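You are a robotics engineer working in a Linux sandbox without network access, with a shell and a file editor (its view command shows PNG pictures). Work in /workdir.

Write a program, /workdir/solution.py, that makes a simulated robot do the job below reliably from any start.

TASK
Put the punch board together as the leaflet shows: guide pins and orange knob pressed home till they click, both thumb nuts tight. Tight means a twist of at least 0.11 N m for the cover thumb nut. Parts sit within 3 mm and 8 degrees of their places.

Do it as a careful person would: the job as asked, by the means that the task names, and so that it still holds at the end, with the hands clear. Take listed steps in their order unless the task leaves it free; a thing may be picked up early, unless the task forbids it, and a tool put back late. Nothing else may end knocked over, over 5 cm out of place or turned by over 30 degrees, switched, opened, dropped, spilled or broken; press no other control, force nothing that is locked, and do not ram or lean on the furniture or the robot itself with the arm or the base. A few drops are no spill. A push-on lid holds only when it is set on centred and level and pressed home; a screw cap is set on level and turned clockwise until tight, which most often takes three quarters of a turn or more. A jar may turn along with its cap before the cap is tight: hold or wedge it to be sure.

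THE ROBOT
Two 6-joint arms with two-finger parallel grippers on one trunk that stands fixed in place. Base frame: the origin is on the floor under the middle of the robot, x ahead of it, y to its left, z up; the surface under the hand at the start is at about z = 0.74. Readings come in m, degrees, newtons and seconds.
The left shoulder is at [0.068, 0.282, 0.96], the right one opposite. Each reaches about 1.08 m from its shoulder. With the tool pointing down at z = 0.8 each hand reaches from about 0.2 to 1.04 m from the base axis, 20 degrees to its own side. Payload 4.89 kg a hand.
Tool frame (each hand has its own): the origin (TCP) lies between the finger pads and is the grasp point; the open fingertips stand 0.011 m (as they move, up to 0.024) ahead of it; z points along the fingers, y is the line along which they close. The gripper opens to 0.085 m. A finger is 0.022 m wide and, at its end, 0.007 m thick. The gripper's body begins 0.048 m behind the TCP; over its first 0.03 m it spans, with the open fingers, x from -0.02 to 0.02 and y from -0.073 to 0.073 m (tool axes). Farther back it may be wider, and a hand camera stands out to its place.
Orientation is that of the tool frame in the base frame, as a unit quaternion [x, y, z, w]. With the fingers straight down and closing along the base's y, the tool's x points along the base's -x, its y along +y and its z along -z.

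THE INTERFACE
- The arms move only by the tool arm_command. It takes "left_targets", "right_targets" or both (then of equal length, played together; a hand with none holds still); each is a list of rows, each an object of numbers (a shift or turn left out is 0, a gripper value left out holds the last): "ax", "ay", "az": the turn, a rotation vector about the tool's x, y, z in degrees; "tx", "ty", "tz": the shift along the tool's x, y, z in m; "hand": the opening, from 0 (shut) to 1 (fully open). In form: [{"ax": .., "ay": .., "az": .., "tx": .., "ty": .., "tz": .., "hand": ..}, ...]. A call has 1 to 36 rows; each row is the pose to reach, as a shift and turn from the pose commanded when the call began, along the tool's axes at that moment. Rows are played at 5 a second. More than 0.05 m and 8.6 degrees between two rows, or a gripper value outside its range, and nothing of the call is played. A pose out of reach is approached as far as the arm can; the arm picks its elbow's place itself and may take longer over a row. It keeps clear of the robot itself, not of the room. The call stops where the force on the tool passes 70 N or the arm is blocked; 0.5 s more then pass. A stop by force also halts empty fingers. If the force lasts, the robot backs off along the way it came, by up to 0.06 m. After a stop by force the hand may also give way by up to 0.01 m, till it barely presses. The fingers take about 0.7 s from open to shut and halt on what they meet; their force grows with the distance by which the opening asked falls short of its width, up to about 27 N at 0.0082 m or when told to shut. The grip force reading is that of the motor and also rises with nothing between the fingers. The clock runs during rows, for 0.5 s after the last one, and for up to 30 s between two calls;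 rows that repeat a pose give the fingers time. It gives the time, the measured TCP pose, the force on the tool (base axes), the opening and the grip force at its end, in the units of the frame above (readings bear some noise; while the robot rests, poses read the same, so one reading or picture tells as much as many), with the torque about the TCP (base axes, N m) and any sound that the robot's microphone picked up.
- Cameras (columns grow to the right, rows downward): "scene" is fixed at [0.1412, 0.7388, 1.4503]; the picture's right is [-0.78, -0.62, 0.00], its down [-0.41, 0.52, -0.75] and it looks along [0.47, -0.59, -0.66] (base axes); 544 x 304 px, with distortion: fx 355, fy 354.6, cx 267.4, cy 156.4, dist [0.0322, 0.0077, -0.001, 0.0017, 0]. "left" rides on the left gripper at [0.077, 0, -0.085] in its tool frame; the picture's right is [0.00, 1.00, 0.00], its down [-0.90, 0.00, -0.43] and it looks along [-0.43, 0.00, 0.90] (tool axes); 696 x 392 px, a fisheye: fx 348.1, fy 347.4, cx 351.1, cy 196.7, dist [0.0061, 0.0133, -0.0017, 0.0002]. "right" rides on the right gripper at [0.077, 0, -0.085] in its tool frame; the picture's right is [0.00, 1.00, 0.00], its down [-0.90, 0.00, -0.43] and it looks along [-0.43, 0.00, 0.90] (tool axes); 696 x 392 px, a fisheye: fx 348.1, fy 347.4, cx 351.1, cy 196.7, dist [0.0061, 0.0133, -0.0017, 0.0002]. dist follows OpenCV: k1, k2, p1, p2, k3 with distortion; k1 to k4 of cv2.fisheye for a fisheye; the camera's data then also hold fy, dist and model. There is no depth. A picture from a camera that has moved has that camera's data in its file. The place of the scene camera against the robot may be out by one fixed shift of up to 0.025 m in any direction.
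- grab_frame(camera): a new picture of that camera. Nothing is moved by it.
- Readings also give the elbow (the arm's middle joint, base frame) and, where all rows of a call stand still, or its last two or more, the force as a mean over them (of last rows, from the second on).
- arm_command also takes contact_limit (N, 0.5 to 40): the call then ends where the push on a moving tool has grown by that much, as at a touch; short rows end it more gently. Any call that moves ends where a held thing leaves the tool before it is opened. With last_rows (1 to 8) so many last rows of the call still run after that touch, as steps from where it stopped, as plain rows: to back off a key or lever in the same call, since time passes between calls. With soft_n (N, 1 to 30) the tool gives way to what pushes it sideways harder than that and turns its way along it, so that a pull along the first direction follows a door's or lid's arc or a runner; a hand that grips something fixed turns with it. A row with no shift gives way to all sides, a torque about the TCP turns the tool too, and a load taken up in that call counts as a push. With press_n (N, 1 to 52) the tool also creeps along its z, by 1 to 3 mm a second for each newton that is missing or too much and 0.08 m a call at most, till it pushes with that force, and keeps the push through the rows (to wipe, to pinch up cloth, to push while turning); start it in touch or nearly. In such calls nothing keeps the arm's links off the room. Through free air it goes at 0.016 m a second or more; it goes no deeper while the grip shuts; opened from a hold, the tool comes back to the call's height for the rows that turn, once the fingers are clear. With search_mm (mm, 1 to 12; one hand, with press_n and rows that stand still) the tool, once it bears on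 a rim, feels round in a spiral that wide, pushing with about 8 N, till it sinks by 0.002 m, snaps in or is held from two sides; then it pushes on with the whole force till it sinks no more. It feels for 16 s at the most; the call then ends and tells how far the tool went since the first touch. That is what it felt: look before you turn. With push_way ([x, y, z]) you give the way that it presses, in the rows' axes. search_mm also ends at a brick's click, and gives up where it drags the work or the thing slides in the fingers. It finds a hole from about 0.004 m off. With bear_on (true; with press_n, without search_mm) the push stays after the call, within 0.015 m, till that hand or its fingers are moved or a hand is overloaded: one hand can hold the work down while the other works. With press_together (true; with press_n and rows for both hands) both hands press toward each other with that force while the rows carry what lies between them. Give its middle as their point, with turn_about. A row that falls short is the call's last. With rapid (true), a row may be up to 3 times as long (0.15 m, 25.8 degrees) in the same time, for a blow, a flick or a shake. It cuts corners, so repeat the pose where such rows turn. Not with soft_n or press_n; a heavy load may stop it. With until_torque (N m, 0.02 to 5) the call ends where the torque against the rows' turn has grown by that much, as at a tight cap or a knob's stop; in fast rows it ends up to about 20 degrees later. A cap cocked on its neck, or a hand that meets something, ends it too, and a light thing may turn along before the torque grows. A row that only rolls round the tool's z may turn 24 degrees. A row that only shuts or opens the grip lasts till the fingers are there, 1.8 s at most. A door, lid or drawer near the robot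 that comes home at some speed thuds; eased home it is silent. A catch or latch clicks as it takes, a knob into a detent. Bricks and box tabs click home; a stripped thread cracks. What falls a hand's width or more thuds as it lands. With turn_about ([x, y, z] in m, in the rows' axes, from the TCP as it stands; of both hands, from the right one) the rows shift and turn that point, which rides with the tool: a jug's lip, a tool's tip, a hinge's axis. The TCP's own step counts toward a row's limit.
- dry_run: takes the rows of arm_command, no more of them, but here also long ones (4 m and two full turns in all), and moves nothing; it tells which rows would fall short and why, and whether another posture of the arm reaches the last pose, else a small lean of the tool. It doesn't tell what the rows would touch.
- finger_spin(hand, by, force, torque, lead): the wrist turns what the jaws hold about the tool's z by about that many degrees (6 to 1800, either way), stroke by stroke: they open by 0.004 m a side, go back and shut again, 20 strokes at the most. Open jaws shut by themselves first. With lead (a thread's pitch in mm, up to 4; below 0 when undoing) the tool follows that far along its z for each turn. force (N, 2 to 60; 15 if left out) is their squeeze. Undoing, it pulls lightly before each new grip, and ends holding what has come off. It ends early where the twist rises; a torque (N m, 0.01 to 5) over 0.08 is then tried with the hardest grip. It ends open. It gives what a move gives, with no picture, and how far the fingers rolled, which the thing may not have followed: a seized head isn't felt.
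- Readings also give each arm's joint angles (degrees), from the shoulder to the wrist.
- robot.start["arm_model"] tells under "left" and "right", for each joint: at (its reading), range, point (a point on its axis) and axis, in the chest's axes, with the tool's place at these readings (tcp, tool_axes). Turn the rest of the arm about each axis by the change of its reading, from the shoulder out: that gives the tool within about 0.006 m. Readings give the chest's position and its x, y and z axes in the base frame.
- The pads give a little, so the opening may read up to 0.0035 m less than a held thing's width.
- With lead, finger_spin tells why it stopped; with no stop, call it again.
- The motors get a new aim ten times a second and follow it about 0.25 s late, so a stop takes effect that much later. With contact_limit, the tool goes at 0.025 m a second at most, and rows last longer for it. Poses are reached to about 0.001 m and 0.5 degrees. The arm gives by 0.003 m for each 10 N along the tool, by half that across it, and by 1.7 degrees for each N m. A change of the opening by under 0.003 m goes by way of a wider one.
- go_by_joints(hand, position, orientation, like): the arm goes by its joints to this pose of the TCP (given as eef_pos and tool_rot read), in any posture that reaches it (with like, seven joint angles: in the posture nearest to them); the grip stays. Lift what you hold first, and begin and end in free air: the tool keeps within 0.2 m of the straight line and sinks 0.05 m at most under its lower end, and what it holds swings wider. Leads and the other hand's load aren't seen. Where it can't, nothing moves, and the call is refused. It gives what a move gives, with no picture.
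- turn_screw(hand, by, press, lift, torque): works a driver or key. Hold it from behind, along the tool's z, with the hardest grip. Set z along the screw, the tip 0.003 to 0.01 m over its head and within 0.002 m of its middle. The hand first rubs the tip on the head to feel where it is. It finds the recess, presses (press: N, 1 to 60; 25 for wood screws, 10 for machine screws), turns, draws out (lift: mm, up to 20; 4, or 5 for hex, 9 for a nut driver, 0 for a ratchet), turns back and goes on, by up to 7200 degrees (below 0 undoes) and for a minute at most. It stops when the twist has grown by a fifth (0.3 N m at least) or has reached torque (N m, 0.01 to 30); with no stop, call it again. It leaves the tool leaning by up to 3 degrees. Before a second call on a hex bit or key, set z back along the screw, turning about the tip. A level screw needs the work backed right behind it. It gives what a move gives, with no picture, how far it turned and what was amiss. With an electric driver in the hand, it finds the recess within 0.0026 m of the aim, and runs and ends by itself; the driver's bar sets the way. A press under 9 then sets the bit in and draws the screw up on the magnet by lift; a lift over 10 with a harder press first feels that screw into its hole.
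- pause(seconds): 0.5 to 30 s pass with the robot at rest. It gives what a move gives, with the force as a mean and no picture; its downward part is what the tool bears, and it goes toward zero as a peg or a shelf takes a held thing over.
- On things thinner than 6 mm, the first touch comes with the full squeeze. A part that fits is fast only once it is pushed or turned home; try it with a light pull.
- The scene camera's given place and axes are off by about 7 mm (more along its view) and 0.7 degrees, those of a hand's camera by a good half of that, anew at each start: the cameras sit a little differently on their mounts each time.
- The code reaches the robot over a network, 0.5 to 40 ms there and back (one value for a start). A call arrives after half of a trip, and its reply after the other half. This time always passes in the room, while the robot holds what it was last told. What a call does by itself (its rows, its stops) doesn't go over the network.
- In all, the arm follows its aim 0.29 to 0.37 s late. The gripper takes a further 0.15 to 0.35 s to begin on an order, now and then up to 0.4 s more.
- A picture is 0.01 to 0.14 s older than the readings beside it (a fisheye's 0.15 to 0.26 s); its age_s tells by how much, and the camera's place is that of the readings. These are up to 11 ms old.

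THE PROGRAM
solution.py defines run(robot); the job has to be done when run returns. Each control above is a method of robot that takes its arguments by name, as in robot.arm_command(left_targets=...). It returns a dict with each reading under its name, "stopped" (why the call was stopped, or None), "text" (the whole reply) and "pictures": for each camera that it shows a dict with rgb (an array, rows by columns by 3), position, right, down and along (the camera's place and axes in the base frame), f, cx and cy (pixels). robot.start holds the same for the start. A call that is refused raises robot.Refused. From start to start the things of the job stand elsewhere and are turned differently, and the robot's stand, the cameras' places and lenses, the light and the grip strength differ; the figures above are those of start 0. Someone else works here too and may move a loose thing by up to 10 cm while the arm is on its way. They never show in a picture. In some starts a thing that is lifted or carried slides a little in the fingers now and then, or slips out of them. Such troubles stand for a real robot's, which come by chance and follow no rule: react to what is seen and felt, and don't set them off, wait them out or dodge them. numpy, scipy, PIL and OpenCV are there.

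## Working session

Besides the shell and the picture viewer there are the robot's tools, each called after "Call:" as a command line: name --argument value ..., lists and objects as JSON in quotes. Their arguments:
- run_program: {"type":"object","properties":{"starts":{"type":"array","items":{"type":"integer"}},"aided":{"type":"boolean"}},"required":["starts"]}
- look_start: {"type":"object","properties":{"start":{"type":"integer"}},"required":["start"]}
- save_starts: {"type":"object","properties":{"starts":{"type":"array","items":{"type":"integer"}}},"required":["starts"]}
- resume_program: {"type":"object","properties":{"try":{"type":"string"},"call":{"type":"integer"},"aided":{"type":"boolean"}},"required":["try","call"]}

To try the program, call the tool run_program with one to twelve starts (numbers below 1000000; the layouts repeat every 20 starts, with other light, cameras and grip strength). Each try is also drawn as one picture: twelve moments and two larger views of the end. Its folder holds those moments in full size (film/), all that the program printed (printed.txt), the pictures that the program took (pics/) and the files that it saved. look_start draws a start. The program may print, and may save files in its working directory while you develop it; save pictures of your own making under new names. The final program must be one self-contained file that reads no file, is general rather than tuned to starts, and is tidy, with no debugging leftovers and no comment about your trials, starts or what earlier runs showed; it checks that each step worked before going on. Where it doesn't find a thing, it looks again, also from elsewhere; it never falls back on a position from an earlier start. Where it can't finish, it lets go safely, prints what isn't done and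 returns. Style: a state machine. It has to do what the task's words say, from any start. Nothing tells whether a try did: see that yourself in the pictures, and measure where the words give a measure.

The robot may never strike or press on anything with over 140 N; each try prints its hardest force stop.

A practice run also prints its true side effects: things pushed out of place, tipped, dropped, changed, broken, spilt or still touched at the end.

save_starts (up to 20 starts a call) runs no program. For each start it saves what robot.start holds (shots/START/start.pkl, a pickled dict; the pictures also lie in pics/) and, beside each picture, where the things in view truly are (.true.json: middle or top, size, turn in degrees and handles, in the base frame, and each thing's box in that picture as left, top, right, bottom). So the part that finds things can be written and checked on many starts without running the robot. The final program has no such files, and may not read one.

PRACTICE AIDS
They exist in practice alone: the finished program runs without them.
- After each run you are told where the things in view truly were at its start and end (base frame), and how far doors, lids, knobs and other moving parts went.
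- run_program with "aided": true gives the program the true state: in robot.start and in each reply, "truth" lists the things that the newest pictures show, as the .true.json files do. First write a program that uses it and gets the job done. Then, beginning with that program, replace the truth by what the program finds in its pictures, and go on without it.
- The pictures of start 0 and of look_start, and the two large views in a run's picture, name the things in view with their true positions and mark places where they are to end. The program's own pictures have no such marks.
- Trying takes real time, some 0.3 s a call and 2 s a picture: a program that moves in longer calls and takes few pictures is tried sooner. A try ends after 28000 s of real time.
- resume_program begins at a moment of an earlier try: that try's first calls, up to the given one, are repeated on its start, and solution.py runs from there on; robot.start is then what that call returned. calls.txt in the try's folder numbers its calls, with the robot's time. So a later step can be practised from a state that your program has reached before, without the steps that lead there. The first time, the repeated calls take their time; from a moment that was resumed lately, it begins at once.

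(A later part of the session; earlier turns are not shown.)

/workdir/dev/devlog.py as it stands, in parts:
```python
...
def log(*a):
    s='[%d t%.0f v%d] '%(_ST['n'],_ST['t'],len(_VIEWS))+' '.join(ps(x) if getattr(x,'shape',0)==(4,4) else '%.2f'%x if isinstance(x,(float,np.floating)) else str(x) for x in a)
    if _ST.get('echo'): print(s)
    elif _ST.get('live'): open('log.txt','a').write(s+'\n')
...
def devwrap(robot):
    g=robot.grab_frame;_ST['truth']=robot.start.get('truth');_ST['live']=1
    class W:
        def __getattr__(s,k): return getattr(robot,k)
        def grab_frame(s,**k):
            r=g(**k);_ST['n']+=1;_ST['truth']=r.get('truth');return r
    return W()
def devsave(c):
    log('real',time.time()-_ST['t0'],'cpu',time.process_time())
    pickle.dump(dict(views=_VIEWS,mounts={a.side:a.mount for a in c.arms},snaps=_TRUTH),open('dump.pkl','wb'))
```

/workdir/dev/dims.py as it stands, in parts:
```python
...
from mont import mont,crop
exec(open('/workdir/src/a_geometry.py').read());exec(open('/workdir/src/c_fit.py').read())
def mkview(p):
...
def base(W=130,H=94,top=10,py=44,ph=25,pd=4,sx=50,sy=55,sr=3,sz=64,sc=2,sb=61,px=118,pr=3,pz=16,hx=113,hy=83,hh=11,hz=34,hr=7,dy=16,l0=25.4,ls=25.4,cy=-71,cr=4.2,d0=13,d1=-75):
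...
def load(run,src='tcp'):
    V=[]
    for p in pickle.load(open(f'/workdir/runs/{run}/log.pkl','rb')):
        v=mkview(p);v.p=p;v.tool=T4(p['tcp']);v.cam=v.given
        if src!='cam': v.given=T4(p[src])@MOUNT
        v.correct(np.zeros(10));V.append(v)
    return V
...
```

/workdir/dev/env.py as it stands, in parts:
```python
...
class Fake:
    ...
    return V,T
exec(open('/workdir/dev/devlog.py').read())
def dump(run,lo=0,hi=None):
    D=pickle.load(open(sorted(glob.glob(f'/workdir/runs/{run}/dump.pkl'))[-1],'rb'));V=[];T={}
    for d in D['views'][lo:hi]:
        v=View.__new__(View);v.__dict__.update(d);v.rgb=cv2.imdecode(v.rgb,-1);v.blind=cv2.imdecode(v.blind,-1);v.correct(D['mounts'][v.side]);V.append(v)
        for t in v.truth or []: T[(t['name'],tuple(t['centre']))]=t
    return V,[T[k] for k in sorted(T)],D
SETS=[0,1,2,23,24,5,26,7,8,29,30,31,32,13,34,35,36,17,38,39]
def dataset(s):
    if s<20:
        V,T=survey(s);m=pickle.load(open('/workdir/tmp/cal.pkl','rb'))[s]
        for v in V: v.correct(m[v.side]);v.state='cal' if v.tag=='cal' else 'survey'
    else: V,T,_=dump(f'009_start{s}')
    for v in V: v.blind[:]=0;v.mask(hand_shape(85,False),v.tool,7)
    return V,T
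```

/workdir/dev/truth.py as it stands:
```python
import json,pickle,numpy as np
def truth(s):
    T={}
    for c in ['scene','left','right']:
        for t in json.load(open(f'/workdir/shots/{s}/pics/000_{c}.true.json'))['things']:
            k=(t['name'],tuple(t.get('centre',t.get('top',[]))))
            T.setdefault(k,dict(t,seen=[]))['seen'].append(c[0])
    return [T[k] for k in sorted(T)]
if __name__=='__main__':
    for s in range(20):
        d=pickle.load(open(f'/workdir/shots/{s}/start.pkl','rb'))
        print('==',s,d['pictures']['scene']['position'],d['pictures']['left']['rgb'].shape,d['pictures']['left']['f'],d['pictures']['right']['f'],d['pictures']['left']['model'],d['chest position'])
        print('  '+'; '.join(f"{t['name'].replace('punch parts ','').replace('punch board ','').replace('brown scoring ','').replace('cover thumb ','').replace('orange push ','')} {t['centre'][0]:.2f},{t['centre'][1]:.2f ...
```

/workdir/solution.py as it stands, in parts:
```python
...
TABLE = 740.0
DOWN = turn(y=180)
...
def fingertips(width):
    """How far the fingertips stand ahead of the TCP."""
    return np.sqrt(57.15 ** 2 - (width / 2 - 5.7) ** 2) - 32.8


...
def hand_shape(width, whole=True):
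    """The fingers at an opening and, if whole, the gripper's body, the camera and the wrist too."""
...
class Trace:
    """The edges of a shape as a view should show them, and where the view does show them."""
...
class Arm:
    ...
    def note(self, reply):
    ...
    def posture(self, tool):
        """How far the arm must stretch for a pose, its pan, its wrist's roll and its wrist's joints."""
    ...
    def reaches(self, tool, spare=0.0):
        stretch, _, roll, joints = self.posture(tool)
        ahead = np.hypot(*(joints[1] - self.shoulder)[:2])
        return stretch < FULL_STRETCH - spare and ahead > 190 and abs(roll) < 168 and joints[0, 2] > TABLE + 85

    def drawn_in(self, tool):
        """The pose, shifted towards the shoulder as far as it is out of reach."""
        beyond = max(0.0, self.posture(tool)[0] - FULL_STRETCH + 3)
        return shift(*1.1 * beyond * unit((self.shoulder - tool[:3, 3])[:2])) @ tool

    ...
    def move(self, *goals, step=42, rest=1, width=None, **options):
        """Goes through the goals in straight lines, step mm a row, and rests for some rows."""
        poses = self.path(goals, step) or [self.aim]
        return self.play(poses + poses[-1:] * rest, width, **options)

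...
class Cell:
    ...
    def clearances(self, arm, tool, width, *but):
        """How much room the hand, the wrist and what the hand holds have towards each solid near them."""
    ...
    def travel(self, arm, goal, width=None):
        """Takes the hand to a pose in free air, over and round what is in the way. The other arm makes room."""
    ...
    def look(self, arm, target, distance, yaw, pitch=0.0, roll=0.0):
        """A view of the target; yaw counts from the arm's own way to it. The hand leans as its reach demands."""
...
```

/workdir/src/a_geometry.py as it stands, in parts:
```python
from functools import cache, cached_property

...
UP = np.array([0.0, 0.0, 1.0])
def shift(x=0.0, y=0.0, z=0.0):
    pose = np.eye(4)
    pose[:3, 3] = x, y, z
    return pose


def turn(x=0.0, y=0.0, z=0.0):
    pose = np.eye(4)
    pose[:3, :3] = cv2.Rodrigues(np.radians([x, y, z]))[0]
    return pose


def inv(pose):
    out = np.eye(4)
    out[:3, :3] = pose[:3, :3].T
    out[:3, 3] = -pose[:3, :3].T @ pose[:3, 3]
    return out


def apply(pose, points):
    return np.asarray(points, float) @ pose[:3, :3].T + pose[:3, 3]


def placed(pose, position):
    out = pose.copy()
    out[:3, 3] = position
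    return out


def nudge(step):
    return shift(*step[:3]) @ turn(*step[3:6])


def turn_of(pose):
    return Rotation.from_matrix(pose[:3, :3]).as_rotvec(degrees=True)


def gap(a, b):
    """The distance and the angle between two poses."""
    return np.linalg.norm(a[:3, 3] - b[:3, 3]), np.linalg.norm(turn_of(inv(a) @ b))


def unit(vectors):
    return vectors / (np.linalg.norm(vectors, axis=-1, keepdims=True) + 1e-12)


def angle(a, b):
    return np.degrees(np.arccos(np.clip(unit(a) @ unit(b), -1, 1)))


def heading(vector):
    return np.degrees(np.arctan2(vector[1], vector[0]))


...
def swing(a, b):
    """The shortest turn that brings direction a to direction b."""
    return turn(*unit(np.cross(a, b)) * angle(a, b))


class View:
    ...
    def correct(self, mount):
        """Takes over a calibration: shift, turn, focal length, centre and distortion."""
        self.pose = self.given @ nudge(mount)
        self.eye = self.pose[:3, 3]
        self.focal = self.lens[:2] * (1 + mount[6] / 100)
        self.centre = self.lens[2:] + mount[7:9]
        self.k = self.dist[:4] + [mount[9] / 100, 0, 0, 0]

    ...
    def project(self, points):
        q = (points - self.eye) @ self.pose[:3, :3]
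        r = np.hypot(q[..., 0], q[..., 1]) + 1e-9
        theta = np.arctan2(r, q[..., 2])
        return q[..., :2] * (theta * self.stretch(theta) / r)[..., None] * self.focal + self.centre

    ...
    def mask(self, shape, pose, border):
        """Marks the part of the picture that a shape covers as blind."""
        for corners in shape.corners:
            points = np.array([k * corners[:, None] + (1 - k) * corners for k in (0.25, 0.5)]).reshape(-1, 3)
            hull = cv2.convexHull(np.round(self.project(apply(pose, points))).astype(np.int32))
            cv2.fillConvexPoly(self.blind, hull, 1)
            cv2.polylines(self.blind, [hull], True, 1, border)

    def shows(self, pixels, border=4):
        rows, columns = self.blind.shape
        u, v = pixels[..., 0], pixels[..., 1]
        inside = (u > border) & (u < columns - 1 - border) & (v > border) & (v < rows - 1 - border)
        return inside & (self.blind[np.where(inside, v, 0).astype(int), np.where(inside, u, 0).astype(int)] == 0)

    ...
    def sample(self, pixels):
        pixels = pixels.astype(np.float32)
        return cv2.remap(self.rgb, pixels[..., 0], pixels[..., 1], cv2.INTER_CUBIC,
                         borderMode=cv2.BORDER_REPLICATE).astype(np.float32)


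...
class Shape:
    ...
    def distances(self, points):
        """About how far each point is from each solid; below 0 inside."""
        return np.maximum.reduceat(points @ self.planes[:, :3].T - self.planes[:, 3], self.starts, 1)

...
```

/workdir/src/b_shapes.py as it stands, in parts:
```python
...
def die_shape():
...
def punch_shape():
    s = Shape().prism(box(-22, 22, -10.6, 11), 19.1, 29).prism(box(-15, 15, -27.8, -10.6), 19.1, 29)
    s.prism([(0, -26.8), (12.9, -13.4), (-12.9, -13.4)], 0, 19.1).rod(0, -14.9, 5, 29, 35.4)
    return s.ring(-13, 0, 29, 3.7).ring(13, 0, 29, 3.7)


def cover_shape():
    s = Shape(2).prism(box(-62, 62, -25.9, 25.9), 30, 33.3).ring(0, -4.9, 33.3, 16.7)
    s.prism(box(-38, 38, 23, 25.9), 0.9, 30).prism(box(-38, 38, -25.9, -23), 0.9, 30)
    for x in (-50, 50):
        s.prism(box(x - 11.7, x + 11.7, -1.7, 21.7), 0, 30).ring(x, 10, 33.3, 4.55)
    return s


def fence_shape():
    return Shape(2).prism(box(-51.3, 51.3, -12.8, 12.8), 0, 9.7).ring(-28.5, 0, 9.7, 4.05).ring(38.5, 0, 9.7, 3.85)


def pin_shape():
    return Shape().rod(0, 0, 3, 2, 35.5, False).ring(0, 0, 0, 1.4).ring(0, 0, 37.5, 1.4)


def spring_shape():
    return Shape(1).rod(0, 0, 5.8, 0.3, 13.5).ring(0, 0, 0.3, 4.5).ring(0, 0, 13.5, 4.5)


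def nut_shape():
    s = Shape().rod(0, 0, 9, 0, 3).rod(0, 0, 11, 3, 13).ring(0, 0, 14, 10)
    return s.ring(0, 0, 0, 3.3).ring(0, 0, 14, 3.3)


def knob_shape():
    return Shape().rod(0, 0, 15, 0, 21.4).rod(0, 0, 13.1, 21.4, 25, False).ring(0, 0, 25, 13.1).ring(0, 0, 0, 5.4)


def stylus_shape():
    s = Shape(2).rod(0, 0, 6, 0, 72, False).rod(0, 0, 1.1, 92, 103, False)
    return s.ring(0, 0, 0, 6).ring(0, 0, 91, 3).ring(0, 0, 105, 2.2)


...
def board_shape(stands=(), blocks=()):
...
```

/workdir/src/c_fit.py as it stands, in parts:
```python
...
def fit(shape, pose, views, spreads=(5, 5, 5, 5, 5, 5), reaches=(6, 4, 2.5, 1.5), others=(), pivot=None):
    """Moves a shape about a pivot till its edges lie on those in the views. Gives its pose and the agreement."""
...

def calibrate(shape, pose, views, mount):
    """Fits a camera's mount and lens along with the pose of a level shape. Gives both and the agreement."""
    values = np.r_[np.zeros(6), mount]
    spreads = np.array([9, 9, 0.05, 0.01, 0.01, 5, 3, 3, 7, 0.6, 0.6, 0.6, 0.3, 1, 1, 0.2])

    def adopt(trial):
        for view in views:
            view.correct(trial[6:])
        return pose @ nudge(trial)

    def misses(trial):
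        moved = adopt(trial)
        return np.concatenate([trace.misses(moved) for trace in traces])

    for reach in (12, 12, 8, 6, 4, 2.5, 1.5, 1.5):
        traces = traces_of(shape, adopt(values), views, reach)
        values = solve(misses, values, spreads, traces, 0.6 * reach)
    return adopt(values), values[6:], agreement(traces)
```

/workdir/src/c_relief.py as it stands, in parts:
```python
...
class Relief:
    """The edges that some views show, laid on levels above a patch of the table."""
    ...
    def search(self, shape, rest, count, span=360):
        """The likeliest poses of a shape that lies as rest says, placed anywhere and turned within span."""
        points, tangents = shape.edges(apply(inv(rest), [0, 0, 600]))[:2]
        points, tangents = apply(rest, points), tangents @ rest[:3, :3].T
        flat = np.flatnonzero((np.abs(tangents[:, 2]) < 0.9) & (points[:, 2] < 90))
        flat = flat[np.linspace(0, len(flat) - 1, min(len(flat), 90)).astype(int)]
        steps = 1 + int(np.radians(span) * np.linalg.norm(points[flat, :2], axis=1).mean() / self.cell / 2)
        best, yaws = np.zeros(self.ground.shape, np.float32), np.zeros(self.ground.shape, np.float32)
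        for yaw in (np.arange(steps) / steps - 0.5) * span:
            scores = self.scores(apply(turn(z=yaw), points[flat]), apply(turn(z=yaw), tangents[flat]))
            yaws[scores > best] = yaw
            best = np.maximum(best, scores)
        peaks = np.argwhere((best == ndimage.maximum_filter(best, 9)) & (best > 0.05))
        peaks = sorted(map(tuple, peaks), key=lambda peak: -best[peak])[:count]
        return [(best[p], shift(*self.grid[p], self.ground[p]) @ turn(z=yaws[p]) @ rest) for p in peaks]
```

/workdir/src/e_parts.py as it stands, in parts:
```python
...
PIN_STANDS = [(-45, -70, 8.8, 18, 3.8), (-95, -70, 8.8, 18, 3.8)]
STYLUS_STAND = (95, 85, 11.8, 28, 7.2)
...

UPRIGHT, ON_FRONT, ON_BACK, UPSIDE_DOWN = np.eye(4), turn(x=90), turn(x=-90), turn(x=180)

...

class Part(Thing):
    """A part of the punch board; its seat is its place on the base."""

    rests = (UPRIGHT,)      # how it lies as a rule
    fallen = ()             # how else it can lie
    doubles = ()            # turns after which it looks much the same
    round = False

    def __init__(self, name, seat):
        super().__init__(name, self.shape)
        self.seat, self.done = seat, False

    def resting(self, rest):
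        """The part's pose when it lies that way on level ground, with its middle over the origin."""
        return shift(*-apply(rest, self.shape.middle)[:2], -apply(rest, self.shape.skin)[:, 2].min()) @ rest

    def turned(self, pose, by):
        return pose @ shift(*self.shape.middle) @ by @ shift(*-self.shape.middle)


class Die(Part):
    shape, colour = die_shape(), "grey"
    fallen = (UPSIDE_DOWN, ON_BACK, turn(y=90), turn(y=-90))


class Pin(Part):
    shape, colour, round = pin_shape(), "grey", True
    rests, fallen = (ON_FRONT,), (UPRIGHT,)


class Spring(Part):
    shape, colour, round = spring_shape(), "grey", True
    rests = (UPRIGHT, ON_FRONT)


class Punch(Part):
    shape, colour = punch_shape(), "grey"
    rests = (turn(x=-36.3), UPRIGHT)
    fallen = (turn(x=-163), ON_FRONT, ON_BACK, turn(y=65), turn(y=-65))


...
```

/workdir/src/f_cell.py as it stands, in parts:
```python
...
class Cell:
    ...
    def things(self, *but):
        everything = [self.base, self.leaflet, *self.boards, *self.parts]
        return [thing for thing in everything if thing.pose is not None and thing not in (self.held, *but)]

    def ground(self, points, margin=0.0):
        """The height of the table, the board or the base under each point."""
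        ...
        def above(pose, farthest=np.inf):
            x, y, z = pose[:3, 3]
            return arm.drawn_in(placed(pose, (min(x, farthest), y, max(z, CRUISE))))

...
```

```bash
cd /workdir; python3 - <<'E'
s=open('src/e_parts.py').read()
s=s[:s.index('class Part(')]+'''class Part(Thing):
    """A part of the punch board. Its seat is its place on the base, or on the part that is its host."""

    rests = (UPRIGHT,)      # how it lies as a rule
    fallen = ()             # how else it can lie
    doubles = ()            # turns after which it looks much the same
    tints = GREY            # the least and the most that its tint can be
    grips = ()              # where to hold it: x, y, lowest z, highest z, the way the fingers close, the width
    floor = 1.5             # the fingertips must stay above this height of the part
    slack = 0.0             # it may be let go so far above its seat
    stroke = 0.0            # it meets what guides it so far above its seat
    round = reversible = False

    def __init__(self, name, seat, host=None):
        super().__init__(name, self.shape)
        self.seat, self.host = seat, host
        self.arm = self.in_hand = None
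        self.done, self.tries = False, 0

    def resting(self, rest):
        """The part's pose when it lies that way on level ground, with its middle over the origin."""
        return shift(*-apply(rest, self.shape.middle)[:2], -apply(rest, self.shape.skin)[:, 2].min()) @ rest

    def turned(self, pose, by):
        return pose @ shift(*self.shape.middle) @ by @ shift(*-self.shape.middle)

    def equals(self, pose):
        """All the poses that come to the same as this one."""
        if not self.round:
            return [pose]
        poses = [pose, self.turned(pose, UPSIDE_DOWN)] if self.reversible else [pose]
        poses = [p for p in poses if p[2, 2] > -0.4] or poses
        return [p @ turn(z=heading(p[2, :2]) + yaw) for p in poses for yaw in range(0, 360, 15)]


class Die(Part):
    shape, floor, stroke = die_shape(), 6.8, 5.4
    fallen = (UPSIDE_DOWN, ON_BACK, turn(y=90), turn(y=-90))
    grips = ((0, 11, 5, 14.8, 90, 26), (0, 9, 0, 14.8, 0, 48))


class Pin(Part):
    shape, floor, slack, stroke = pin_shape(), 18, 9, 13.5
    round = reversible = True
    rests, fallen = (ON_FRONT,), (UPRIGHT,)
    grips = ((0, 0, 12, 35.5, 90, 6),)


class Spring(Part):
    shape, slack, stroke = spring_shape(), 11, 24
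    round = reversible = True
    rests = (UPRIGHT, ON_FRONT)
    grips = ((0, 0, 0.5, 13.5, 90, 11.6),)


class Punch(Part):
    shape, floor, stroke = punch_shape(), 14, 10
    rests = (turn(x=-36.3), UPRIGHT)
    fallen = (turn(x=-163), ON_FRONT, ON_BACK, turn(y=65), turn(y=-65))
    grips = ((0, -1, 19.1, 29, 0, 44), (0, -8.4, 19.1, 29, 90, 38.8))


class Fence(Part):
    shape, stroke = fence_shape(), 54
    fallen, doubles = (ON_FRONT,), (turn(z=180),)
    grips = ((5, 0, 0, 9.7, 90, 25.6),)


class InchFence(Fence):
    tints = CREAM


class CentimetreFence(Fence):
    tints = ORANGE


class Cover(Part):
    shape, floor, stroke = cover_shape(), 12, 44
    fallen, doubles = (UPSIDE_DOWN, ON_FRONT, ON_BACK), (turn(z=180),)
    grips = ((0, 0, 14, 33, 90, 51.8),)


class Nut(Part):
    shape, tints, floor, stroke, round = nut_shape(), BRASS, 2.5, 10.7, True
    rests, doubles = (UPRIGHT, ON_FRONT), (UPSIDE_DOWN,)
    grips = ((0, 0, 3, 13, 90, 22),)


class Knob(Part):
    shape, tints, floor, stroke, round = knob_shape(), ORANGE, 11.5, 9.8, True
    rests, doubles = (UPRIGHT, ON_FRONT), (UPSIDE_DOWN,)
    grips = ((0, 0, 0, 21.4, 90, 30),)


class Stylus(Part):
    shape, tints, floor, slack, stroke, round = stylus_shape(), BROWN, 48, 20, 22, True
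    rests = (ON_FRONT,)
    grips = ((0, 0, 30, 72, 90, 12),)


def leaflet_parts():
    """The parts in the leaflet's order."""
    die = Die("die block", shift(0, 44, 4.6))
    punch = Punch("notch punch", shift(0, 11, 9.8), die)
    return [die,
            Pin("left guide pin", shift(-13, 11, 1.3), die), Pin("right guide pin", shift(13, 11, 1.3), die),
            Spring("left spring", shift(-13, 11, 14.9), die), Spring("right spring", shift(13, 11, 14.9), die),
            punch,
            InchFence("inch fence", shift(-78.5, 55, 10) @ turn(z=180)),
            CentimetreFence("centimetre fence", shift(78.5, 55, 10)),
            Cover("head cover", shift(0, 45, 20)),
            Nut("left thumb nut", shift(-50, 55, 53.3)), Nut("right thumb nut", shift(50, 55, 53.3)),
            Knob("orange knob", shift(0, -14.9, 29), punch),
            Stylus("stylus", shift(112, 83, 10))]


'''
s=s.replace('''UPRIGHT, ON_FRONT,''','''GREY = ((-0.12, -0.25, -3), (0.15, 0.2, 2))
CREAM = ((-0.12, -0.05, -0.7), (0.18, 0.35, 2))
BRASS = ((-0.1, 0.18, -3), (0.33, 1.2, 2))
ORANGE = ((0.15, 0.45, -3), (0.7, 1.6, 2))
BROWN = ((0.12, 0.05, -3), (0.9, 0.7, 0))

UPRIGHT, ON_FRONT,''',1)
open('src/e_parts.py','w').write(s)
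s=open('src/c_relief.py').read()
s=s.replace('[(best[p], shift(*self.grid[p], self.ground[p]) @ turn(z=yaws[p]) @ rest) for p in peaks]','[shift(*self.grid[p], self.ground[p]) @ turn(z=yaws[p]) @ rest for p in peaks]')
open('src/c_relief.py','w').write(s)
s=open('src/c_fit.py').read()
s=s.replace('def calibrate(','''def best_fit(shape, guesses, views, *how, **more):
    return max((fit(shape, pose, views, *how, **more) for pose in guesses), key=lambda f: f[1], default=(None, 0.0))


def calibrate(''')
open('src/c_fit.py','w').write(s)
E
cat > src/g_find.py <<'E'
# ---------------------------------------------------------------- finding things

LEVEL = (5, 5, 0.01, 0.01, 0.01, 5)
LOOSE = (5, 5, 5, 12, 12, 12)
SEEN = 0.48


def best_views(views, point, count):
    """The views that show a point from nearest and most from above."""
    showing = [view for view in views if view.shows(view.project(point), 15)]
    return sorted(showing, key=lambda view: np.square(view.eye - point).sum() / (view.eye - point)[2])[:count]


def tint(shape, pose, views):
    """A shape's colour against the table's: the logs of red / green, of green / blue and of the brightness."""
    inside = apply(pose, np.vstack([k * c + (1 - k) * c.mean(0) for c in shape.corners for k in (0.35, 0.7)]))
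    colours = [np.zeros(3)]
    for view in views:
        pixels = view.project(inside)
        colours.append(np.log((view.sample(pixels[None])[0][view.shows(pixels)] + 8) / (view.grey + 8)))
    red, green, blue = np.vstack(colours).mean(0)
    return np.array([red - green, green - blue, green])


class Finder(Cell):
    """Finds the things in views of the table."""

    def find_base(self, views):
        guesses = Relief(views, (400, -400), (1100, 400), 3).search(self.base.shape, UPRIGHT, 1)
        self.base.pose = guesses[0] if guesses else None

    def find_leaflet(self, views):
        shape, (x, y) = self.leaflet.shape, self.base.pose[:2, 3]
        relief = Relief(views, (x + 80, y - 300), (x + 400, y + 300), 4)
        for guess in relief.search(shape, shift(z=5) @ turn(z=-90) @ turn(x=60), 3, 80):
            near = best_views(views, guess[:3, 3], 6)
            pose = fit(shape, guess, near, LEVEL)[0]
            pose, score = best_fit(shape, [pose @ shift(x=along) for along in range(-96, 97, 8)], near, LEVEL, (8, 4, 2))
            log('leaflet', pose, score)  #DEV
            if score > 0.4:
                self.leaflet.pose = pose
                for view in views:
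                    view.mask(shape, pose, 1)
                return

    def find_board(self, board, views):
        guesses = Relief(views, (400, -700), (1100, 700), 4).search(board_shape(), UPRIGHT, 3, 180)
        fits = [best_fit(board.shape, (pose, pose @ turn(z=180)), best_views(views, pose[:3, 3], 6), LEVEL)
                for pose in guesses]
        pose, score = max(fits, key=lambda f: f[1], default=(None, 0.0))
        log(board.name, pose, score)  #DEV
        if score > 0.58:
            board.pose = pose

    def lies_free(self, part, pose):
        """Whether the part could lie there: on the ground, and not within something else."""
        middle, skin = apply(pose, [part.shape.middle]), apply(pose, part.shape.skin)
        return (-7 < (skin[:, 2] - self.ground(skin)).min() < 12 and
                all(thing.shape.distances(apply(inv(thing.pose), middle)).min() > (4 if thing in self.parts else 1.5)
                    for thing in self.things(part)))

    def around(self, part, point, distance=90):
        """The things that may hide a part."""
        return [thing for thing in self.things(part, self.leaflet)
                if thing.shape.distances(apply(inv(thing.pose), [point])).min() < distance]

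    def recognise(self, part, pose, views):
        """The pose near this one that fits the views best, and how well; 0 if the colour is another."""
        middle = apply(pose, part.shape.middle)
        others = self.around(part, middle, 40)
        pose, score = best_fit(part.shape, [pose] + [part.turned(pose, by) for by in part.doubles], views, LOOSE, others=others)
        if score > 0.25:
            steps = np.vstack([np.diag([0, 0, 4, 14, 14, 0])[2:5] * way for way in (1, -1)] + [np.zeros(6)])
            guesses = [shift(*middle) @ nudge(step) @ shift(*-middle) @ pose for step in steps]
            pose, score = best_fit(part.shape, guesses, views, LOOSE, others=others)
            pose, score = best_fit(part.shape, [pose] + [part.turned(pose, by) for by in part.doubles], views, LOOSE, others=others)
        colour = tint(part.shape, pose, views)
        log('   rec', part.name, pose, score, colour, np.array([fit(part.shape, part.turned(pose, by), views, LOOSE, others=others)[1] for by in part.doubles]))  #DEV
        return pose, score * np.all((part.tints[0] < colour) & (colour < part.tints[1]))

    def find_in_stand(self, part, views):
        for board, stands, kind in zip(self.boards, (PIN_STANDS, [STYLUS_STAND]), (Pin, Stylus)):
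            for stand in stands if isinstance(part, kind) and board.pose is not None else ():
                pose = board.pose @ shift(*stand[:2], 6)
                if all(gap(pose, other.pose)[0] > 10 for other in self.things(part)):
                    pose, score = fit(part.shape, pose, best_views(views, pose[:3, 3], 5), (1, 1, 0.3, 2, 2, 1), (4, 2.5, 1.5), [board], pose)
                    log('   stand', part.name, pose, score)  #DEV
                    if score > 0.3:
                        return pose
        return None

    def find_lying(self, part, views, relief):
        best, best_score = None, SEEN
        for rests in (part.rests, part.fallen):
            fits = []
            for rest in rests:
                guesses = relief.search(part.shape, part.resting(rest), 60, 0 if part.round and rest is UPRIGHT else 360)
                for pose in [pose for pose in guesses if self.lies_free(part, pose)][:5]:
                    near = best_views(views, apply(pose, part.shape.middle), 4)
                    fits.append((*fit(part.shape, pose, near, LOOSE), near))
            for pose, score, near in sorted(fits, key=lambda f: -f[1])[:4]:
                if score > best_score - 0.15:
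                    pose, score = self.recognise(part, pose, near)
                    if score > best_score and self.lies_free(part, pose):
                        best, best_score = pose, score
            if best_score > 0.65:
                break
        log('found', part.name, best, best_score)  #DEV
        return best

    def find_parts(self, parts, views, low=(0, -780), high=(1180, 780)):
        front = min(thing.pose[0, 3] for thing in self.things(self.leaflet, *self.parts)) - 210
        relief = Relief(views, (max(low[0], front), low[1]), high, 1.5, self.ground)
        for part in parts:
            part.pose = None
        for part in parts:
            part.pose = self.find_in_stand(part, views)
        for part in sorted(parts, key=lambda part: -part.shape.radius):
            if part.pose is None:
                part.pose = self.find_lying(part, views, relief)


E
cat > dev/det.py <<'E'
exec(open('dev/env.py').read());cv2.setNumThreads(1)
KEY={'die':'die b','spring':'spring','notch':'notch','inch':'inch f','centim':'centim','head':'head','thumb':'thumb','knob':'knob','pin':'guide','stylus':'stylus'}
for s in (SETS[int(sys.argv[1])::2] if len(sys.argv)<3 else map(int,sys.argv[2:])):
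    V,T=dataset(s);t0=time.time();c=Finder(Fake(s));b=[t for t in T if 'base' in t['name']][0];c.base.pose=shift(b['centre'][0]*1000,b['centre'][1]*1000,740)@turn(z=b['yaw'])
    _ST['echo']=1;print('==',s);c.find_leaflet(V);[c.find_board(b,V) for b in c.boards];t1=time.time();c.find_parts(c.parts,V);o=[]
    for p in c.parts:
        k=[KEY[k] for k in KEY if k in p.name][0];tr=[t for t in T if k in t['name']]
        if p.pose is None: o.append(f'{p.name} MISSING {[t["centre"] for t in tr]}');continue
        K=apply(p.pose,p.shape.skin);m=p.middle;t=min(tr,key=lambda t:np.linalg.norm(np.array(t['centre'])*1000-m));d=np.linalg.norm(np.array(t['centre'])*1000-m);tilt=angle(p.pose[:3,2],UP)
        if d>2 or abs(tilt-t['tilt'])>4: o.append('%s d%.1f tilt %d/%d'%(p.name,d,tilt,t['tilt']))
    print('RES',s,round(t1-t0),round(time.time()-t1),o,flush=True)
E
export OMP_NUM_THREADS=1; (python3 dev/det.py 0 > tmp/o0 2>&1 & python3 dev/det.py 1 > tmp/o1 2>&1; wait) > /dev/null 2>&1 &
sleep 100; cat tmp/o0 | cut -c1-200 | head -40
```

```text
== 0
[0 t0 v0] leaflet (884.8 -41.1 745.0 | -87.8 -0.0 60.0) 0.66
[0 t0 v0] board with the pins (633.8 265.1 740.0 | -85.4 0.0 -0.0) 0.78
[0 t0 v0] board with the stylus (645.1 -334.8 740.0 | -90.0 0.0 -0.0) 0.66
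[0 t0 v0]    stand left guide pin (560.4 304.0 745.9 | -85.4 -0.6 -0.2) 0.79
[0 t0 v0]    stand right guide pin (556.4 354.0 746.0 | -85.4 -0.5 0.2) 0.77
[0 t0 v0]    stand stylus (730.1 -429.4 745.9 | -90.0 0.3 -0.2) 0.73
[0 t0 v0]    rec head cover (773.2 -239.7 744.6 | -144.4 -3.3 0.5) 0.70 [ 0.02 -0.09 -1.04] [0.48]
[0 t0 v0] found head cover (773.2 -239.7 744.6 | -144.4 -3.3 0.5) 0.70
[0 t0 v0]    rec inch fence (539.1 468.7 739.8 | 117.5 0.0 1.2) 0.88 [0.07 0.12 0.17] [0.7]
[0 t0 v0] found inch fence (539.1 468.7 739.8 | 117.5 0.0 1.2) 0.88
[0 t0 v0]    rec centimetre fence (489.9 143.8 743.0 | -22.1 -3.9 2.0) 0.64 [ 0.4   0.99 -0.14] [0.56]
[0 t0 v0]    rec centimetre fence (498.9 140.2 743.6 | 157.9 4.0 -1.9) 0.81 [ 0.4   0.96 -0.14] [0.65]
[0 t0 v0] found centimetre fence (498.9 140.2 743.6 | 157.9 4.0 -1.9) 0.81
[0 t0 v0]    rec die block (663.1 213.3 745.8 | 141.7 -0.5 0.5) 0.83 [0.04 0.03 0.18] []
[0 t0 v0] found die block (663.1 213.3 745.8 | 141.7 -0.5 0.5) 0.83
[0 t0 v0]    rec notch punch (567.0 -221.4 746.5 | 139.3 -0.4 -0.3) 0.69 [ 0.02  0.01 -0.87] []
[0 t0 v0] found notch punch (567.0 -221.4 746.5 | 139.3 -0.4 -0.3) 0.69
[0 t0 v0]    rec orange knob (495.0 -137.9 740.6 | -0.8 0.2 -0.1) 0.66 [ 0.38  0.71 -0.29] [0.46]
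[0 t0 v0] found orange knob (495.0 -137.9 740.6 | -0.8 0.2 -0.1) 0.66
[0 t0 v0]    rec left thumb nut (734.7 -340.6 745.8 | -16.3 2.4 0.4) 0.71 [ 0.2   0.67 -0.48] [0.59]
[0 t0 v0]    rec left thumb nut (866.1 -394.7 739.5 | 4.5 -1.4 -1.2) 0.70 [ 0.23  0.7  -0.47] [0.57]
[0 t0 v0] found left thumb nut (734.7 -340.6 745.8 | -16.3 2.4 0.4) 0.71
[0 t0 v0]    rec right thumb nut (866.1 -394.7 739.5 | 4.5 -1.4 -1.2) 0.70 [ 0.23  0.7  -0.47] [0.57]
[0 t0 v0] found right thumb nut (866.1 -394.7 739.5 | 4.5 -1.4 -1.2) 0.70
[0 t0 v0]    rec left spring (607.3 328.2 745.8 | 1.4 -2.8 1.3) 0.72 [ 0.02  0.03 -0.94] []
[0 t0 v0]    rec left spring (706.2 452.5 739.8 | -4.2 -2.9 -6.3) 0.70 [ 0.02  0.03 -0.52] []
[0 t0 v0] found left spring (607.3 328.2 745.8 | 1.4 -2.8 1.3) 0.72
[0 t0 v0]    rec right spring (706.2 452.5 739.8 | -4.2 -2.9 -6.3) 0.70 [ 0.02  0.03 -0.52] []
[0 t0 v0] found right spring (706.2 452.5 739.8 | -4.2 -2.9 -6.3) 0.70
RES 0 23 49 ['right spring d1.0 tilt 6/0']
```

```bash
cd /workdir; cat > src/h_plan.py <<'E'
# ---------------------------------------------------------------- planning a grasp

Plan = namedtuple("Plan", "cost arm source hold target width opening", defaults=(np.inf,) + (None,) * 6)
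LEANS = (0, 4, -4, 9, -9, 15, -15, 22, -22, 30, -30, 38, -38, 45, -45, 52, -52)


class Planner(Finder):
    """Chooses the arm and the hold that take a part from where it lies to where it is wanted."""

    def seat_of(self, part):
        return (part.host or self.base).pose @ part.seat

    def hold(self, part, grip, way, floor, lying):
        """The tool's pose on the part, as deep as the floor and the ground under the lying poses allow."""
        x, y, low, high, _, width = grip
        tips = placed(way, (x, y, (low + high) / 2)) @ shift(z=min((high - low) / 2 + 3, 16))
        corners = [(a, side * (width / 2 + out), 0) for a in (-11, 11) for side in (-1, 1) for out in (0, 14)]
        tips = shift(z=max(0, floor - apply(tips, corners)[:, 2].min())) @ tips
        for pose in lying:
            points, up = apply(pose @ tips, corners), (pose @ tips)[2, :3] * (1, 0, 1)
            tips = tips @ shift(*up * max(0, (self.ground(points, 2) + 1.6 - points[:, 2]).max()) / (up @ up + 1e-6))
        touched = apply(inv(tips), [(x, y, z) for z in np.arange(low, high, 0.25)])
        bite = 0.25 * np.sum((np.abs(touched[:, 0]) < 11) & (touched[:, 2] < 0))
        return tips @ shift(z=-fingertips(width)), 25 / bite ** 2 if bite > 2.4 else np.inf

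    def strain(self, arm, tool, rise):
        """How awkward it is for the arm to come down to a pose; infinite if it can't."""
        tilt, raised = angle(tool[:3, 2], -UP), shift(z=rise) @ tool
        if tilt > 56 or abs(tool[2, 1]) > 0.66 or not (arm.reaches(tool) and arm.reaches(raised)):
            return np.inf
        stretch, _, roll, _ = arm.posture(raised)
        return (tilt / 30) ** 2 + 4 * tool[2, 1] ** 2 + (roll / 220) ** 2 + max(0, stretch - 795) / 30

    def squeeze(self, arm, tool, opening, part):
        """How tight it is round the hand on its way down to a pose; infinite if it would touch something."""
        room = np.concatenate([self.clearances(arm, shift(z=z) @ tool, opening, part) for z in (0, 15)])
        return 0.5 * np.exp(-room / 2).sum() if room.min() > 0.7 else np.inf

    def easiest(self, arm, options, opening, part, bound):
        """The best of some options, each a cost, a tool pose and more, once the room round the hand is counted."""
        best = (bound,)
        for cost, tool, *more in sorted(options, key=lambda option: option[0]):
            if cost >= best[0]:
                break
            cost += self.squeeze(arm, tool, opening, part)
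            if cost < best[0]:
                best = (cost, tool, *more)
        return best if len(best) > 1 else None

    def plan(self, part, targets, seated, leans=LEANS):
        best, sources = Plan(), part.equals(part.pose)
        for lean, arm, grip, side, play in product(leans, self.arms, part.grips, (90,) if part.round else (90, -90), (14, 7)):
            way, width = turn(z=grip[4] + side) @ turn(y=lean) @ DOWN, grip[5]
            floor = part.floor - part.slack * (abs(lean) > 25) if targets[0][2, 2] > 0.7 else -np.inf
            picks = []
            for source in sources:
                if (source @ way)[2, 2] < -0.55:
                    hold, cost = self.hold(part, grip, way, floor, [source] if seated else [targets[0], source])
                    cost += abs(lean) / 100 + 4 / play + self.strain(arm, source @ hold, 20)
                    picks.append((cost, source @ hold, source, hold))
            pick = self.easiest(arm, picks, width + play, part, best.cost)
            if pick and hand_shape(round(width + 3)).distances(apply(inv(pick[3]), part.shape.skin)).min() > 0.5:
                cost, _, source, hold = pick
                puts = [(cost + self.strain(arm, target @ hold, part.stroke + 5), target @ hold, target) for target in targets]
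                put = self.easiest(arm, puts, width + 8, part, best.cost)
                if put:
                    best = Plan(put[0], arm, source, hold, put[2], width, width + play)
        return best

    def free_spot(self, part):
        """A level place with room for the part, as handy for both arms as there is."""
        middle = np.mean([board.pose[:3, 3] for board in self.boards], 0)
        spots = np.array([middle + (x, y, 0) for x in range(-160, 130, 10) for y in range(-420, 421, 10)])
        spots[:, 2] = self.ground(spots, part.shape.radius + 12)
        level = (spots[:, 2] == self.ground(spots, -part.shape.radius)) & (spots[:, 2] < TABLE + 8)
        room = np.min([thing.shape.distances(apply(inv(thing.pose), spots + 5 * UP))[:, int(thing in self.boards):].min(1)
                       for thing in self.things(part)], 0) - part.shape.radius
        far = np.max([np.linalg.norm((spots - arm.shoulder)[:, :2], axis=1) for arm in self.arms], 0)
        cost = 1000 * ~level + 8 * np.maximum(45 - room, 0) + np.maximum(far, 780) + 0.05 * np.linalg.norm(spots - middle, axis=1)
        return spots[np.argmin(cost)]

    def plan_to_seat(self, part):
        return self.plan(part, part.equals(self.seat_of(part)), True, LEANS[:1] if isinstance(part, Nut) else LEANS)

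    def plan_to_table(self, part):
        """A plan to lay the part down at a handy spot: the right way up, or else nearer to that."""
        if isinstance(part, (Pin, Stylus)):
            rests = part.rests
        else:
            ways = part.rests[1:] + part.fallen + tuple(inv(rest) for rest in part.fallen if isinstance(part, Fence))
            rests = part.rests[:1] + tuple(rest for rest in ways if part.pose[2, 2] - 0.2 < rest[2, 2] < 0.7)
        spot = shift(*self.free_spot(part))
        for rest in rests:
            targets = [spot @ turn(z=yaw) @ part.resting(rest) for yaw in range(0, 360, 30)]
            if part.round and rest is not UPRIGHT:
                targets = [target @ turn(z=90) for target in targets]
            plan = self.plan(part, targets, False, LEANS if rest[2, 2] > 0.7 else range(-150, 151, 15))
            if plan.arm:
                return plan
        return Plan()


E
sed -i 's/^from functools import cache, cached_property/from collections import namedtuple\nfrom functools import cache, cached_property\nfrom itertools import product/' src/a_geometry.py
cat > src/i_job.py <<'E'
# ---------------------------------------------------------------- the job, as a state machine

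class Stuck(Exception):
    """The job can't go on."""


class Job(Planner):
    """Each state is a method that returns the next state."""

    def __init__(self, robot):
        super().__init__(robot)
        self.views, self.part, self.way = [], None, None

    def sweep(self):
        views = []
        for arm in self.arms:
            stops = [(610, -20), (760, -15), (885, 10)]
            for y in (490, 280, 80):
                for x, pitch in stops:
                    self.travel(arm, arm.drawn_in(shift(x, y * arm.sign, TABLE + 195) @ turn(y=-pitch) @ DOWN), 85)
                    views.append(arm.view())
                stops.reverse()
        return views

    def nearest_arm(self, point):
        return min(self.arms, key=lambda arm: np.linalg.norm(point - arm.shoulder))

    def move_base(self, pose):
        for part in self.parts:
            if part.done:
                part.pose = pose @ inv(self.base.pose) @ part.pose
        self.base.pose = pose

    def survey(self):
        self.views = self.sweep()
        self.find_base(self.views)
        self.find_leaflet(self.views)
        return self.tune_cameras

    def tune_cameras(self):
        for arm in reversed(self.arms):
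            own = [view for view in self.views if view.side == arm.side]
            for stance in ((300, 0, -12), (250, 0, 0, 22), (240, -70), (270, -130),
                           (250, 0, 20), (250, 0, 0, -22), (270, 70), (240, 130)):
                own += self.look(arm, apply(self.base.pose, (0, 15, 10)), *stance)
            showing = [view for view in own if Trace(view, self.base.shape, self.base.pose).share > 0.5]
            self.base.pose, arm.mount, score = calibrate(self.base.shape, self.base.pose, showing, arm.mount)
            log(arm.side, len(showing), self.base.pose, arm.mount, score)  #DEV
            for view in own:
                view.correct(arm.mount)
            self.views = [view for view in self.views if view.side != arm.side] + own
        return self.take_stock

    def take_stock(self):
        for board in self.boards:
            self.find_board(board, self.views)
        self.find_parts(self.parts, self.views)
        return self.next_part

    def next_part(self):
        self.part = next((part for part in self.parts if not part.done), None)
        return self.locate if self.part else self.finish

    def locate(self):
        part = self.part
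        part.tries += 1
        if part.tries > 3 or part.pose is None:
            raise Stuck(part.name)
        arm = self.nearest_arm(part.middle)
        distance = 175 + 0.6 * part.shape.radius
        self.views = self.look(arm, part.middle, distance, 0, 0, 22) + self.look(arm, part.middle, distance, 0, 0, -22)
        pose, score = self.recognise(part, part.pose, self.views)
        if score < SEEN:
            self.find_parts([part], self.views, part.middle[:2] - 150, part.middle[:2] + 150)
            return self.locate
        part.pose = self.settled(part, pose, score, self.views)
        log('located', part.pose)  #DEV
        return self.pick

    def pick(self):
        part = self.part
        plan, then = self.plan_to_seat(part), self.insert
        if not plan.arm:
            plan, then = self.plan_to_table(part), self.lay_down
        if not plan.arm:
            raise Stuck("no hold")
        self.way = plan
        arm = part.arm = plan.arm
        tool = plan.source @ plan.hold
        log('plan', then.__name__, plan.cost, arm.side, 'hold', plan.hold, 'pick', tool, 'put', plan.target @ plan.hold, plan.opening)  #DEV
        up = unit(tool[2, :3] * (1, 0, 1))
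        top = apply(part.pose, part.shape.skin)[:, 2].max()
        rise = top + 14 - apply(tool, (0, 0, 24))[2]
        self.travel(arm, arm.drawn_in(tool @ shift(*up * (rise + 20))), plan.opening)
        view = arm.view()
        log('hover', *fit(part.shape, part.pose, [view], (.5, .5, .5, 1, 1, 1), (3, 2), self.around(part, part.middle)))  #DEV
        arm.move(arm.drawn_in(tool @ shift(*up * (rise - 8))), step=10)
        reply = arm.move(tool, step=3, contact_limit=4)
        log('down', reply['stopped'], inv(tool) @ arm.tool, arm.force)  #DEV
        arm.grip(0)
        part.in_hand = inv(arm.tool) @ plan.source
        part.in_hand = shift(y=inv(plan.hold)[1, 3] - part.in_hand[1, 3]) @ placed(inv(plan.hold), part.in_hand[:3, 3])
        self.held = part
        log('gripped', arm.width, arm.force, part.in_hand)  #DEV
        self.in_hand_dev()  #DEV
        arm.move(arm.aim @ shift(*up * 20), step=5)
        arm.move(arm.drawn_in(shift(z=30) @ arm.aim), step=15, rest=2)
        self.in_hand_dev()  #DEV
        if arm.width < plan.width - 4.5:
            raise Stuck("lost")
        return then

    def in_hand_dev(self):
        part, arm = self.part, self.part.arm
        view = arm.view()
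        pivot = arm.tool @ shift(z=15)
        pose, score = fit(part.shape, arm.tool @ part.in_hand, [view], (2, .3, 2, .5, 4, .5), pivot=pivot)
        d = inv(pivot) @ pose @ inv(part.in_hand) @ shift(z=15)
        log('inhand', d[:3, 3], turn_of(d), score, 'w', arm.width, 'expect', apply(arm.tool @ part.in_hand, part.shape.middle), devtruth(part, arm.tool))
        return view

    def lay_down(self):
        part, arm = self.part, self.part.arm
        tool = self.way.target @ inv(part.in_hand)
        self.travel(arm, shift(z=60) @ tool)
        arm.move(shift(z=8) @ tool, step=15)
        reply = arm.move(shift(z=-2) @ tool, step=1, contact_limit=2)
        log('laid', reply['stopped'], (arm.tool - tool)[:3, 3], arm.force)  #DEV
        arm.grip(self.way.width + 10)
        part.pose, self.held = self.way.target, None
        arm.move(shift(z=70) @ tool, step=15)
        return self.locate

    def insert(self):
        part, arm = self.part, self.part.arm
        seat = self.way.target

        def over(height):
            return shift(z=height) @ seat @ inv(part.in_hand)

        def report(tag, reply):
            log(tag, str(reply['stopped'])[:60], (arm.tool @ part.in_hand - seat)[:3, 3], 'F', arm.force, 'w', arm.width, reply.get('sound'))

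        self.travel(arm, arm.drawn_in(over(TABLE + 100 - seat[2, 3])))
        arm.move(over(max(part.stroke + 6, TABLE + 72 - seat[2, 3])), step=15, rest=2)
        view = self.in_hand_dev()  #DEV
        part.pose = arm.tool @ part.in_hand
        log('base at hover', *fit(self.base.shape, self.base.pose, [view], LEVEL, others=[p for p in self.parts if p.done or p is part]))  #DEV
        report('hover', arm.move(over(part.stroke + 5), step=10))
        reply = arm.move(over(max(part.stroke - 5, -1)), step=1, contact_limit=4)
        report('entry', reply)
        if not reply["stopped"]:
            reply = arm.move(over(-3), step=1.5, contact_limit=4)
            report('home', reply)
        if (arm.tool @ part.in_hand - seat)[2, 3] > part.stroke - 2.5:
            report('search', arm.move(press_n=8, search_mm=3, push_way=(-arm.tool[2, :3]).tolist()))
        if isinstance(part, (Pin, Knob)):
            for force in (12, 20, 30):
                reply = arm.move(rest=8, press_n=force, push_way=(-arm.tool[2, :3]).tolist())
                report('press %d' % force, reply)
                if 'click' in reply['text']:
                    break
        if isinstance(part, Nut):
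            for _ in range(2):
                reply = arm.note(self.robot.finger_spin(hand=arm.side, by=1440, force=15, torque=0.16, lead=1.0))
                report('spin', reply)
                if reply['stopped']:
                    break
        arm.grip(self.way.width + 8)
        part.pose, self.held = seat, None
        arm.move(shift(z=15) @ arm.aim, step=5)
        arm.move(arm.drawn_in(shift(z=70) @ arm.aim), step=20)
        return self.check

    def check(self):
        part, arm = self.part, self.part.arm
        views = self.look(arm, part.middle, 200, 0, 0, 22) + self.look(arm, part.middle, 200, 0, 0, -22)
        pose, score = fit(self.base.shape, self.base.pose, views, LEVEL, others=[p for p in self.parts if p.done or p is part])
        log('base', pose, score)  #DEV
        self.move_base(pose)
        part.pose, part.done = self.seat_of(part), True
        for p in self.parts:
            if p.done:
                pose, score = fit(p.shape, p.pose, views, LOOSE, others=self.around(p, p.middle))
                log('   seat', p.name, inv(self.base.pose) @ pose, score, devtruth(p, p.pose) if p is part else '')  #DEV
                if p is part and isinstance(p, Die):
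                    p.pose = fit(p.shape, p.pose, views, LEVEL, others=[self.base])[0]
        return self.next_part

    def finish(self):
        for arm in self.arms:
            self.travel(arm, arm.home, 85)


def run(robot):
    robot = devwrap(robot)  #DEV
    job = Job(robot)
    state = job.survey
    state = devresume(job, state)  #DEV
    try:
        while state:
            devstate(job, state)  #DEV
            state = state()
    except Stuck as trouble:
        print("Not done:", trouble)
    finally: devsave(job)  #DEV
E
cat >> src/g_find.py <<'E'
    def settled(self, part, pose, score, views):
        """The pose, laid flat on the ground if the views agree with that."""
        middle = apply(pose, part.shape.middle)
        for rest in part.rests + part.fallen:
            spun = pose @ turn(z=heading(pose[2, :2]) - 90) if part.round else pose
            up = spun[:3, :3] @ rest[2, :3]
            if angle(up, UP) < 12:
                flat = shift(*middle) @ swing(up, UP) @ shift(*-middle) @ spun
                flat = shift(z=self.ground(middle[None])[0] - apply(flat, part.shape.skin)[:, 2].min()) @ flat
                flat, flat_score = fit(part.shape, flat, views, LEVEL, (3, 1.5), self.around(part, middle, 40))
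                log('   settled', flat, flat_score)  #DEV
                if flat_score > score - 0.06:
                    return flat
        return pose


E
python3 - <<'E'
s=open('/workdir/src/g_find.py').read().replace('relief)\n\n\n    def settled','relief)\n\n    def settled');open('/workdir/src/g_find.py','w').write(s)
E
cat >> dev/devlog.py <<'E'
_KEY={'die':'die b','spring':'spring','notch':'notch','inch':'inch f','centim':'centim','head':'head','thumb':'thumb','knob':'knob','pin':'guide','stylus':'stylus'}
def devtruth(p,near):
    k=[_KEY[k] for k in _KEY if k in p.name][0];tr=[t for t in _ST.get('truth') or [] if k in t['name']]
    if not tr: return ''
    t=min(tr,key=lambda t:np.linalg.norm(np.array(t['centre'])*1000-near[:3,3]));return 'TRUE %s tilt %s z %s'%((np.array(t['centre'])*1000).round(),t['tilt'],t['foot_top_z'])
_RESUME=None
def devstate(j,state):
    _ST['state']=state.__name__;log('STATE',state.__name__,j.part.name if j.part else '')
    simple=lambda o:{k:v for k,v in o.__dict__.items() if v is None or isinstance(v,(np.ndarray,int,float,bool,str,np.bool_))}
    ev=[j.base,j.leaflet,*j.boards,*j.parts]
    _TRUTH.append(dict(n=_ST['n'],v=len(_VIEWS),state=state.__name__,things=[simple(t) for t in ev],job=simple(j),arms=[p.arm and p.arm.side for p in j.parts],mounts=[a.mount for a in j.arms],openings=[a.opening for a in j.arms],
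        part=j.part and j.parts.index(j.part),held=bool(j.held),way=j.way and tuple(j.way._replace(arm=j.way.arm.side))))
def devrestore(j,s):
    A={a.side:a for a in j.arms};j.__dict__.update(s['job'])
    for t,d in zip([j.base,j.leaflet,*j.boards,*j.parts],s['things']): t.__dict__.update({k:v for k,v in d.items() if k!='seat'})
    for p,a in zip(j.parts,s['arms']): p.arm=A.get(a)
    for a,m,o in zip(j.arms,s['mounts'],s['openings']): a.mount=m;a.opening=o
    j.part=None if s['part'] is None else j.parts[s['part']];j.held=j.part if s['held'] else None
    if s['way']: j.way=Plan(*s['way']);j.way=j.way._replace(arm=A[j.way.arm])
    return getattr(j,s['state'])
def devresume(j,state):
    if not _RESUME: return state
    s=pickle.loads(_RESUME);_ST['n']=s['n'];return devrestore(j,s)
E
python3 - <<'E'
s=open('/workdir/dev/devlog.py').read()
s=s.replace("    class W:\n","    class W:\n        start=dict({'arm_model':{'left':{'point':[[.06,.42,0]]},'right':{'point':[[.06,-.42,0]]}}},**(robot.start if 'left_eef_pos' in robot.start else robot.pause(seconds=.5)))\n")
open('/workdir/dev/devlog.py','w').write(s)
E
cat > build.py <<'E'
import sys,glob,pickle,re
src=''.join(open(f).read() for f in sorted(glob.glob('/workdir/src/*.py')))
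a=sys.argv[1:]
if a and a[0]=='final': out=''.join(l for l in src.splitlines(True) if '#DEV' not in l)
else:
    out=src+'\n\n'+open('/workdir/dev/devlog.py').read()
    if a and not a[0].endswith('.py'):
        S=pickle.load(open(f'/workdir/runs/{a[0]}/dump.pkl','rb'))['snaps'];s=[s for s in S if s['n']==int(a[1])][0];print(s['state'],s['part']);out+='_RESUME=%r\n'%pickle.dumps(s)
    if a and a[-1].endswith('.py'): out+=open(a[-1]).read()
open('/workdir/solution.py','w').write(out);compile(out,'s','exec')
E
sleep 420; grep -h RES tmp/o0 tmp/o1
```

```text
RES 0 23 49 ['right spring d1.0 tilt 6/0']
RES 2 13 38 ['left spring d1.4 tilt 4/0']
RES 24 22 41 ['left spring d1.1 tilt 4/0', 'right spring d1.3 tilt 10/0']
RES 26 22 45 ['right spring d3.0 tilt 17/0']
RES 8 21 42 ['right spring d0.7 tilt 5/0']
RES 30 21 46 []
RES 32 24 56 ['left spring d5.6 tilt 3/0', 'right spring d0.8 tilt 5/0']
RES 34 18 42 []
RES 36 23 56 ['left spring d1.0 tilt 7/0', 'right spring d0.7 tilt 8/0']
RES 1 19 45 []
RES 23 18 34 ['left spring d1.7 tilt 7/0', 'right spring d1.5 tilt 7/0']
RES 5 22 54 []
RES 7 21 49 ['right spring d2.6 tilt 21/0']
RES 29 22 45 ['left spring d1.8 tilt 11/0', 'right spring d1.1 tilt 9/0', 'left thumb nut d0.8 tilt 4/0']
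RES 31 21 57 ['left spring d0.6 tilt 5/0', 'right spring d0.4 tilt 5/0']
RES 13 19 46 ['left spring d0.6 tilt 15/0']
RES 35 19 45 []
RES 17 15 43 ['left spring d1.9 tilt 9/0', 'right spring d0.9 tilt 6/0', 'notch punch d2.5 tilt 36/36', 'left thumb nut d2.2 tilt 2/0', 'orange knob d2.0 tilt 0/0', 'stylus d2.4 tilt 0/0']
```

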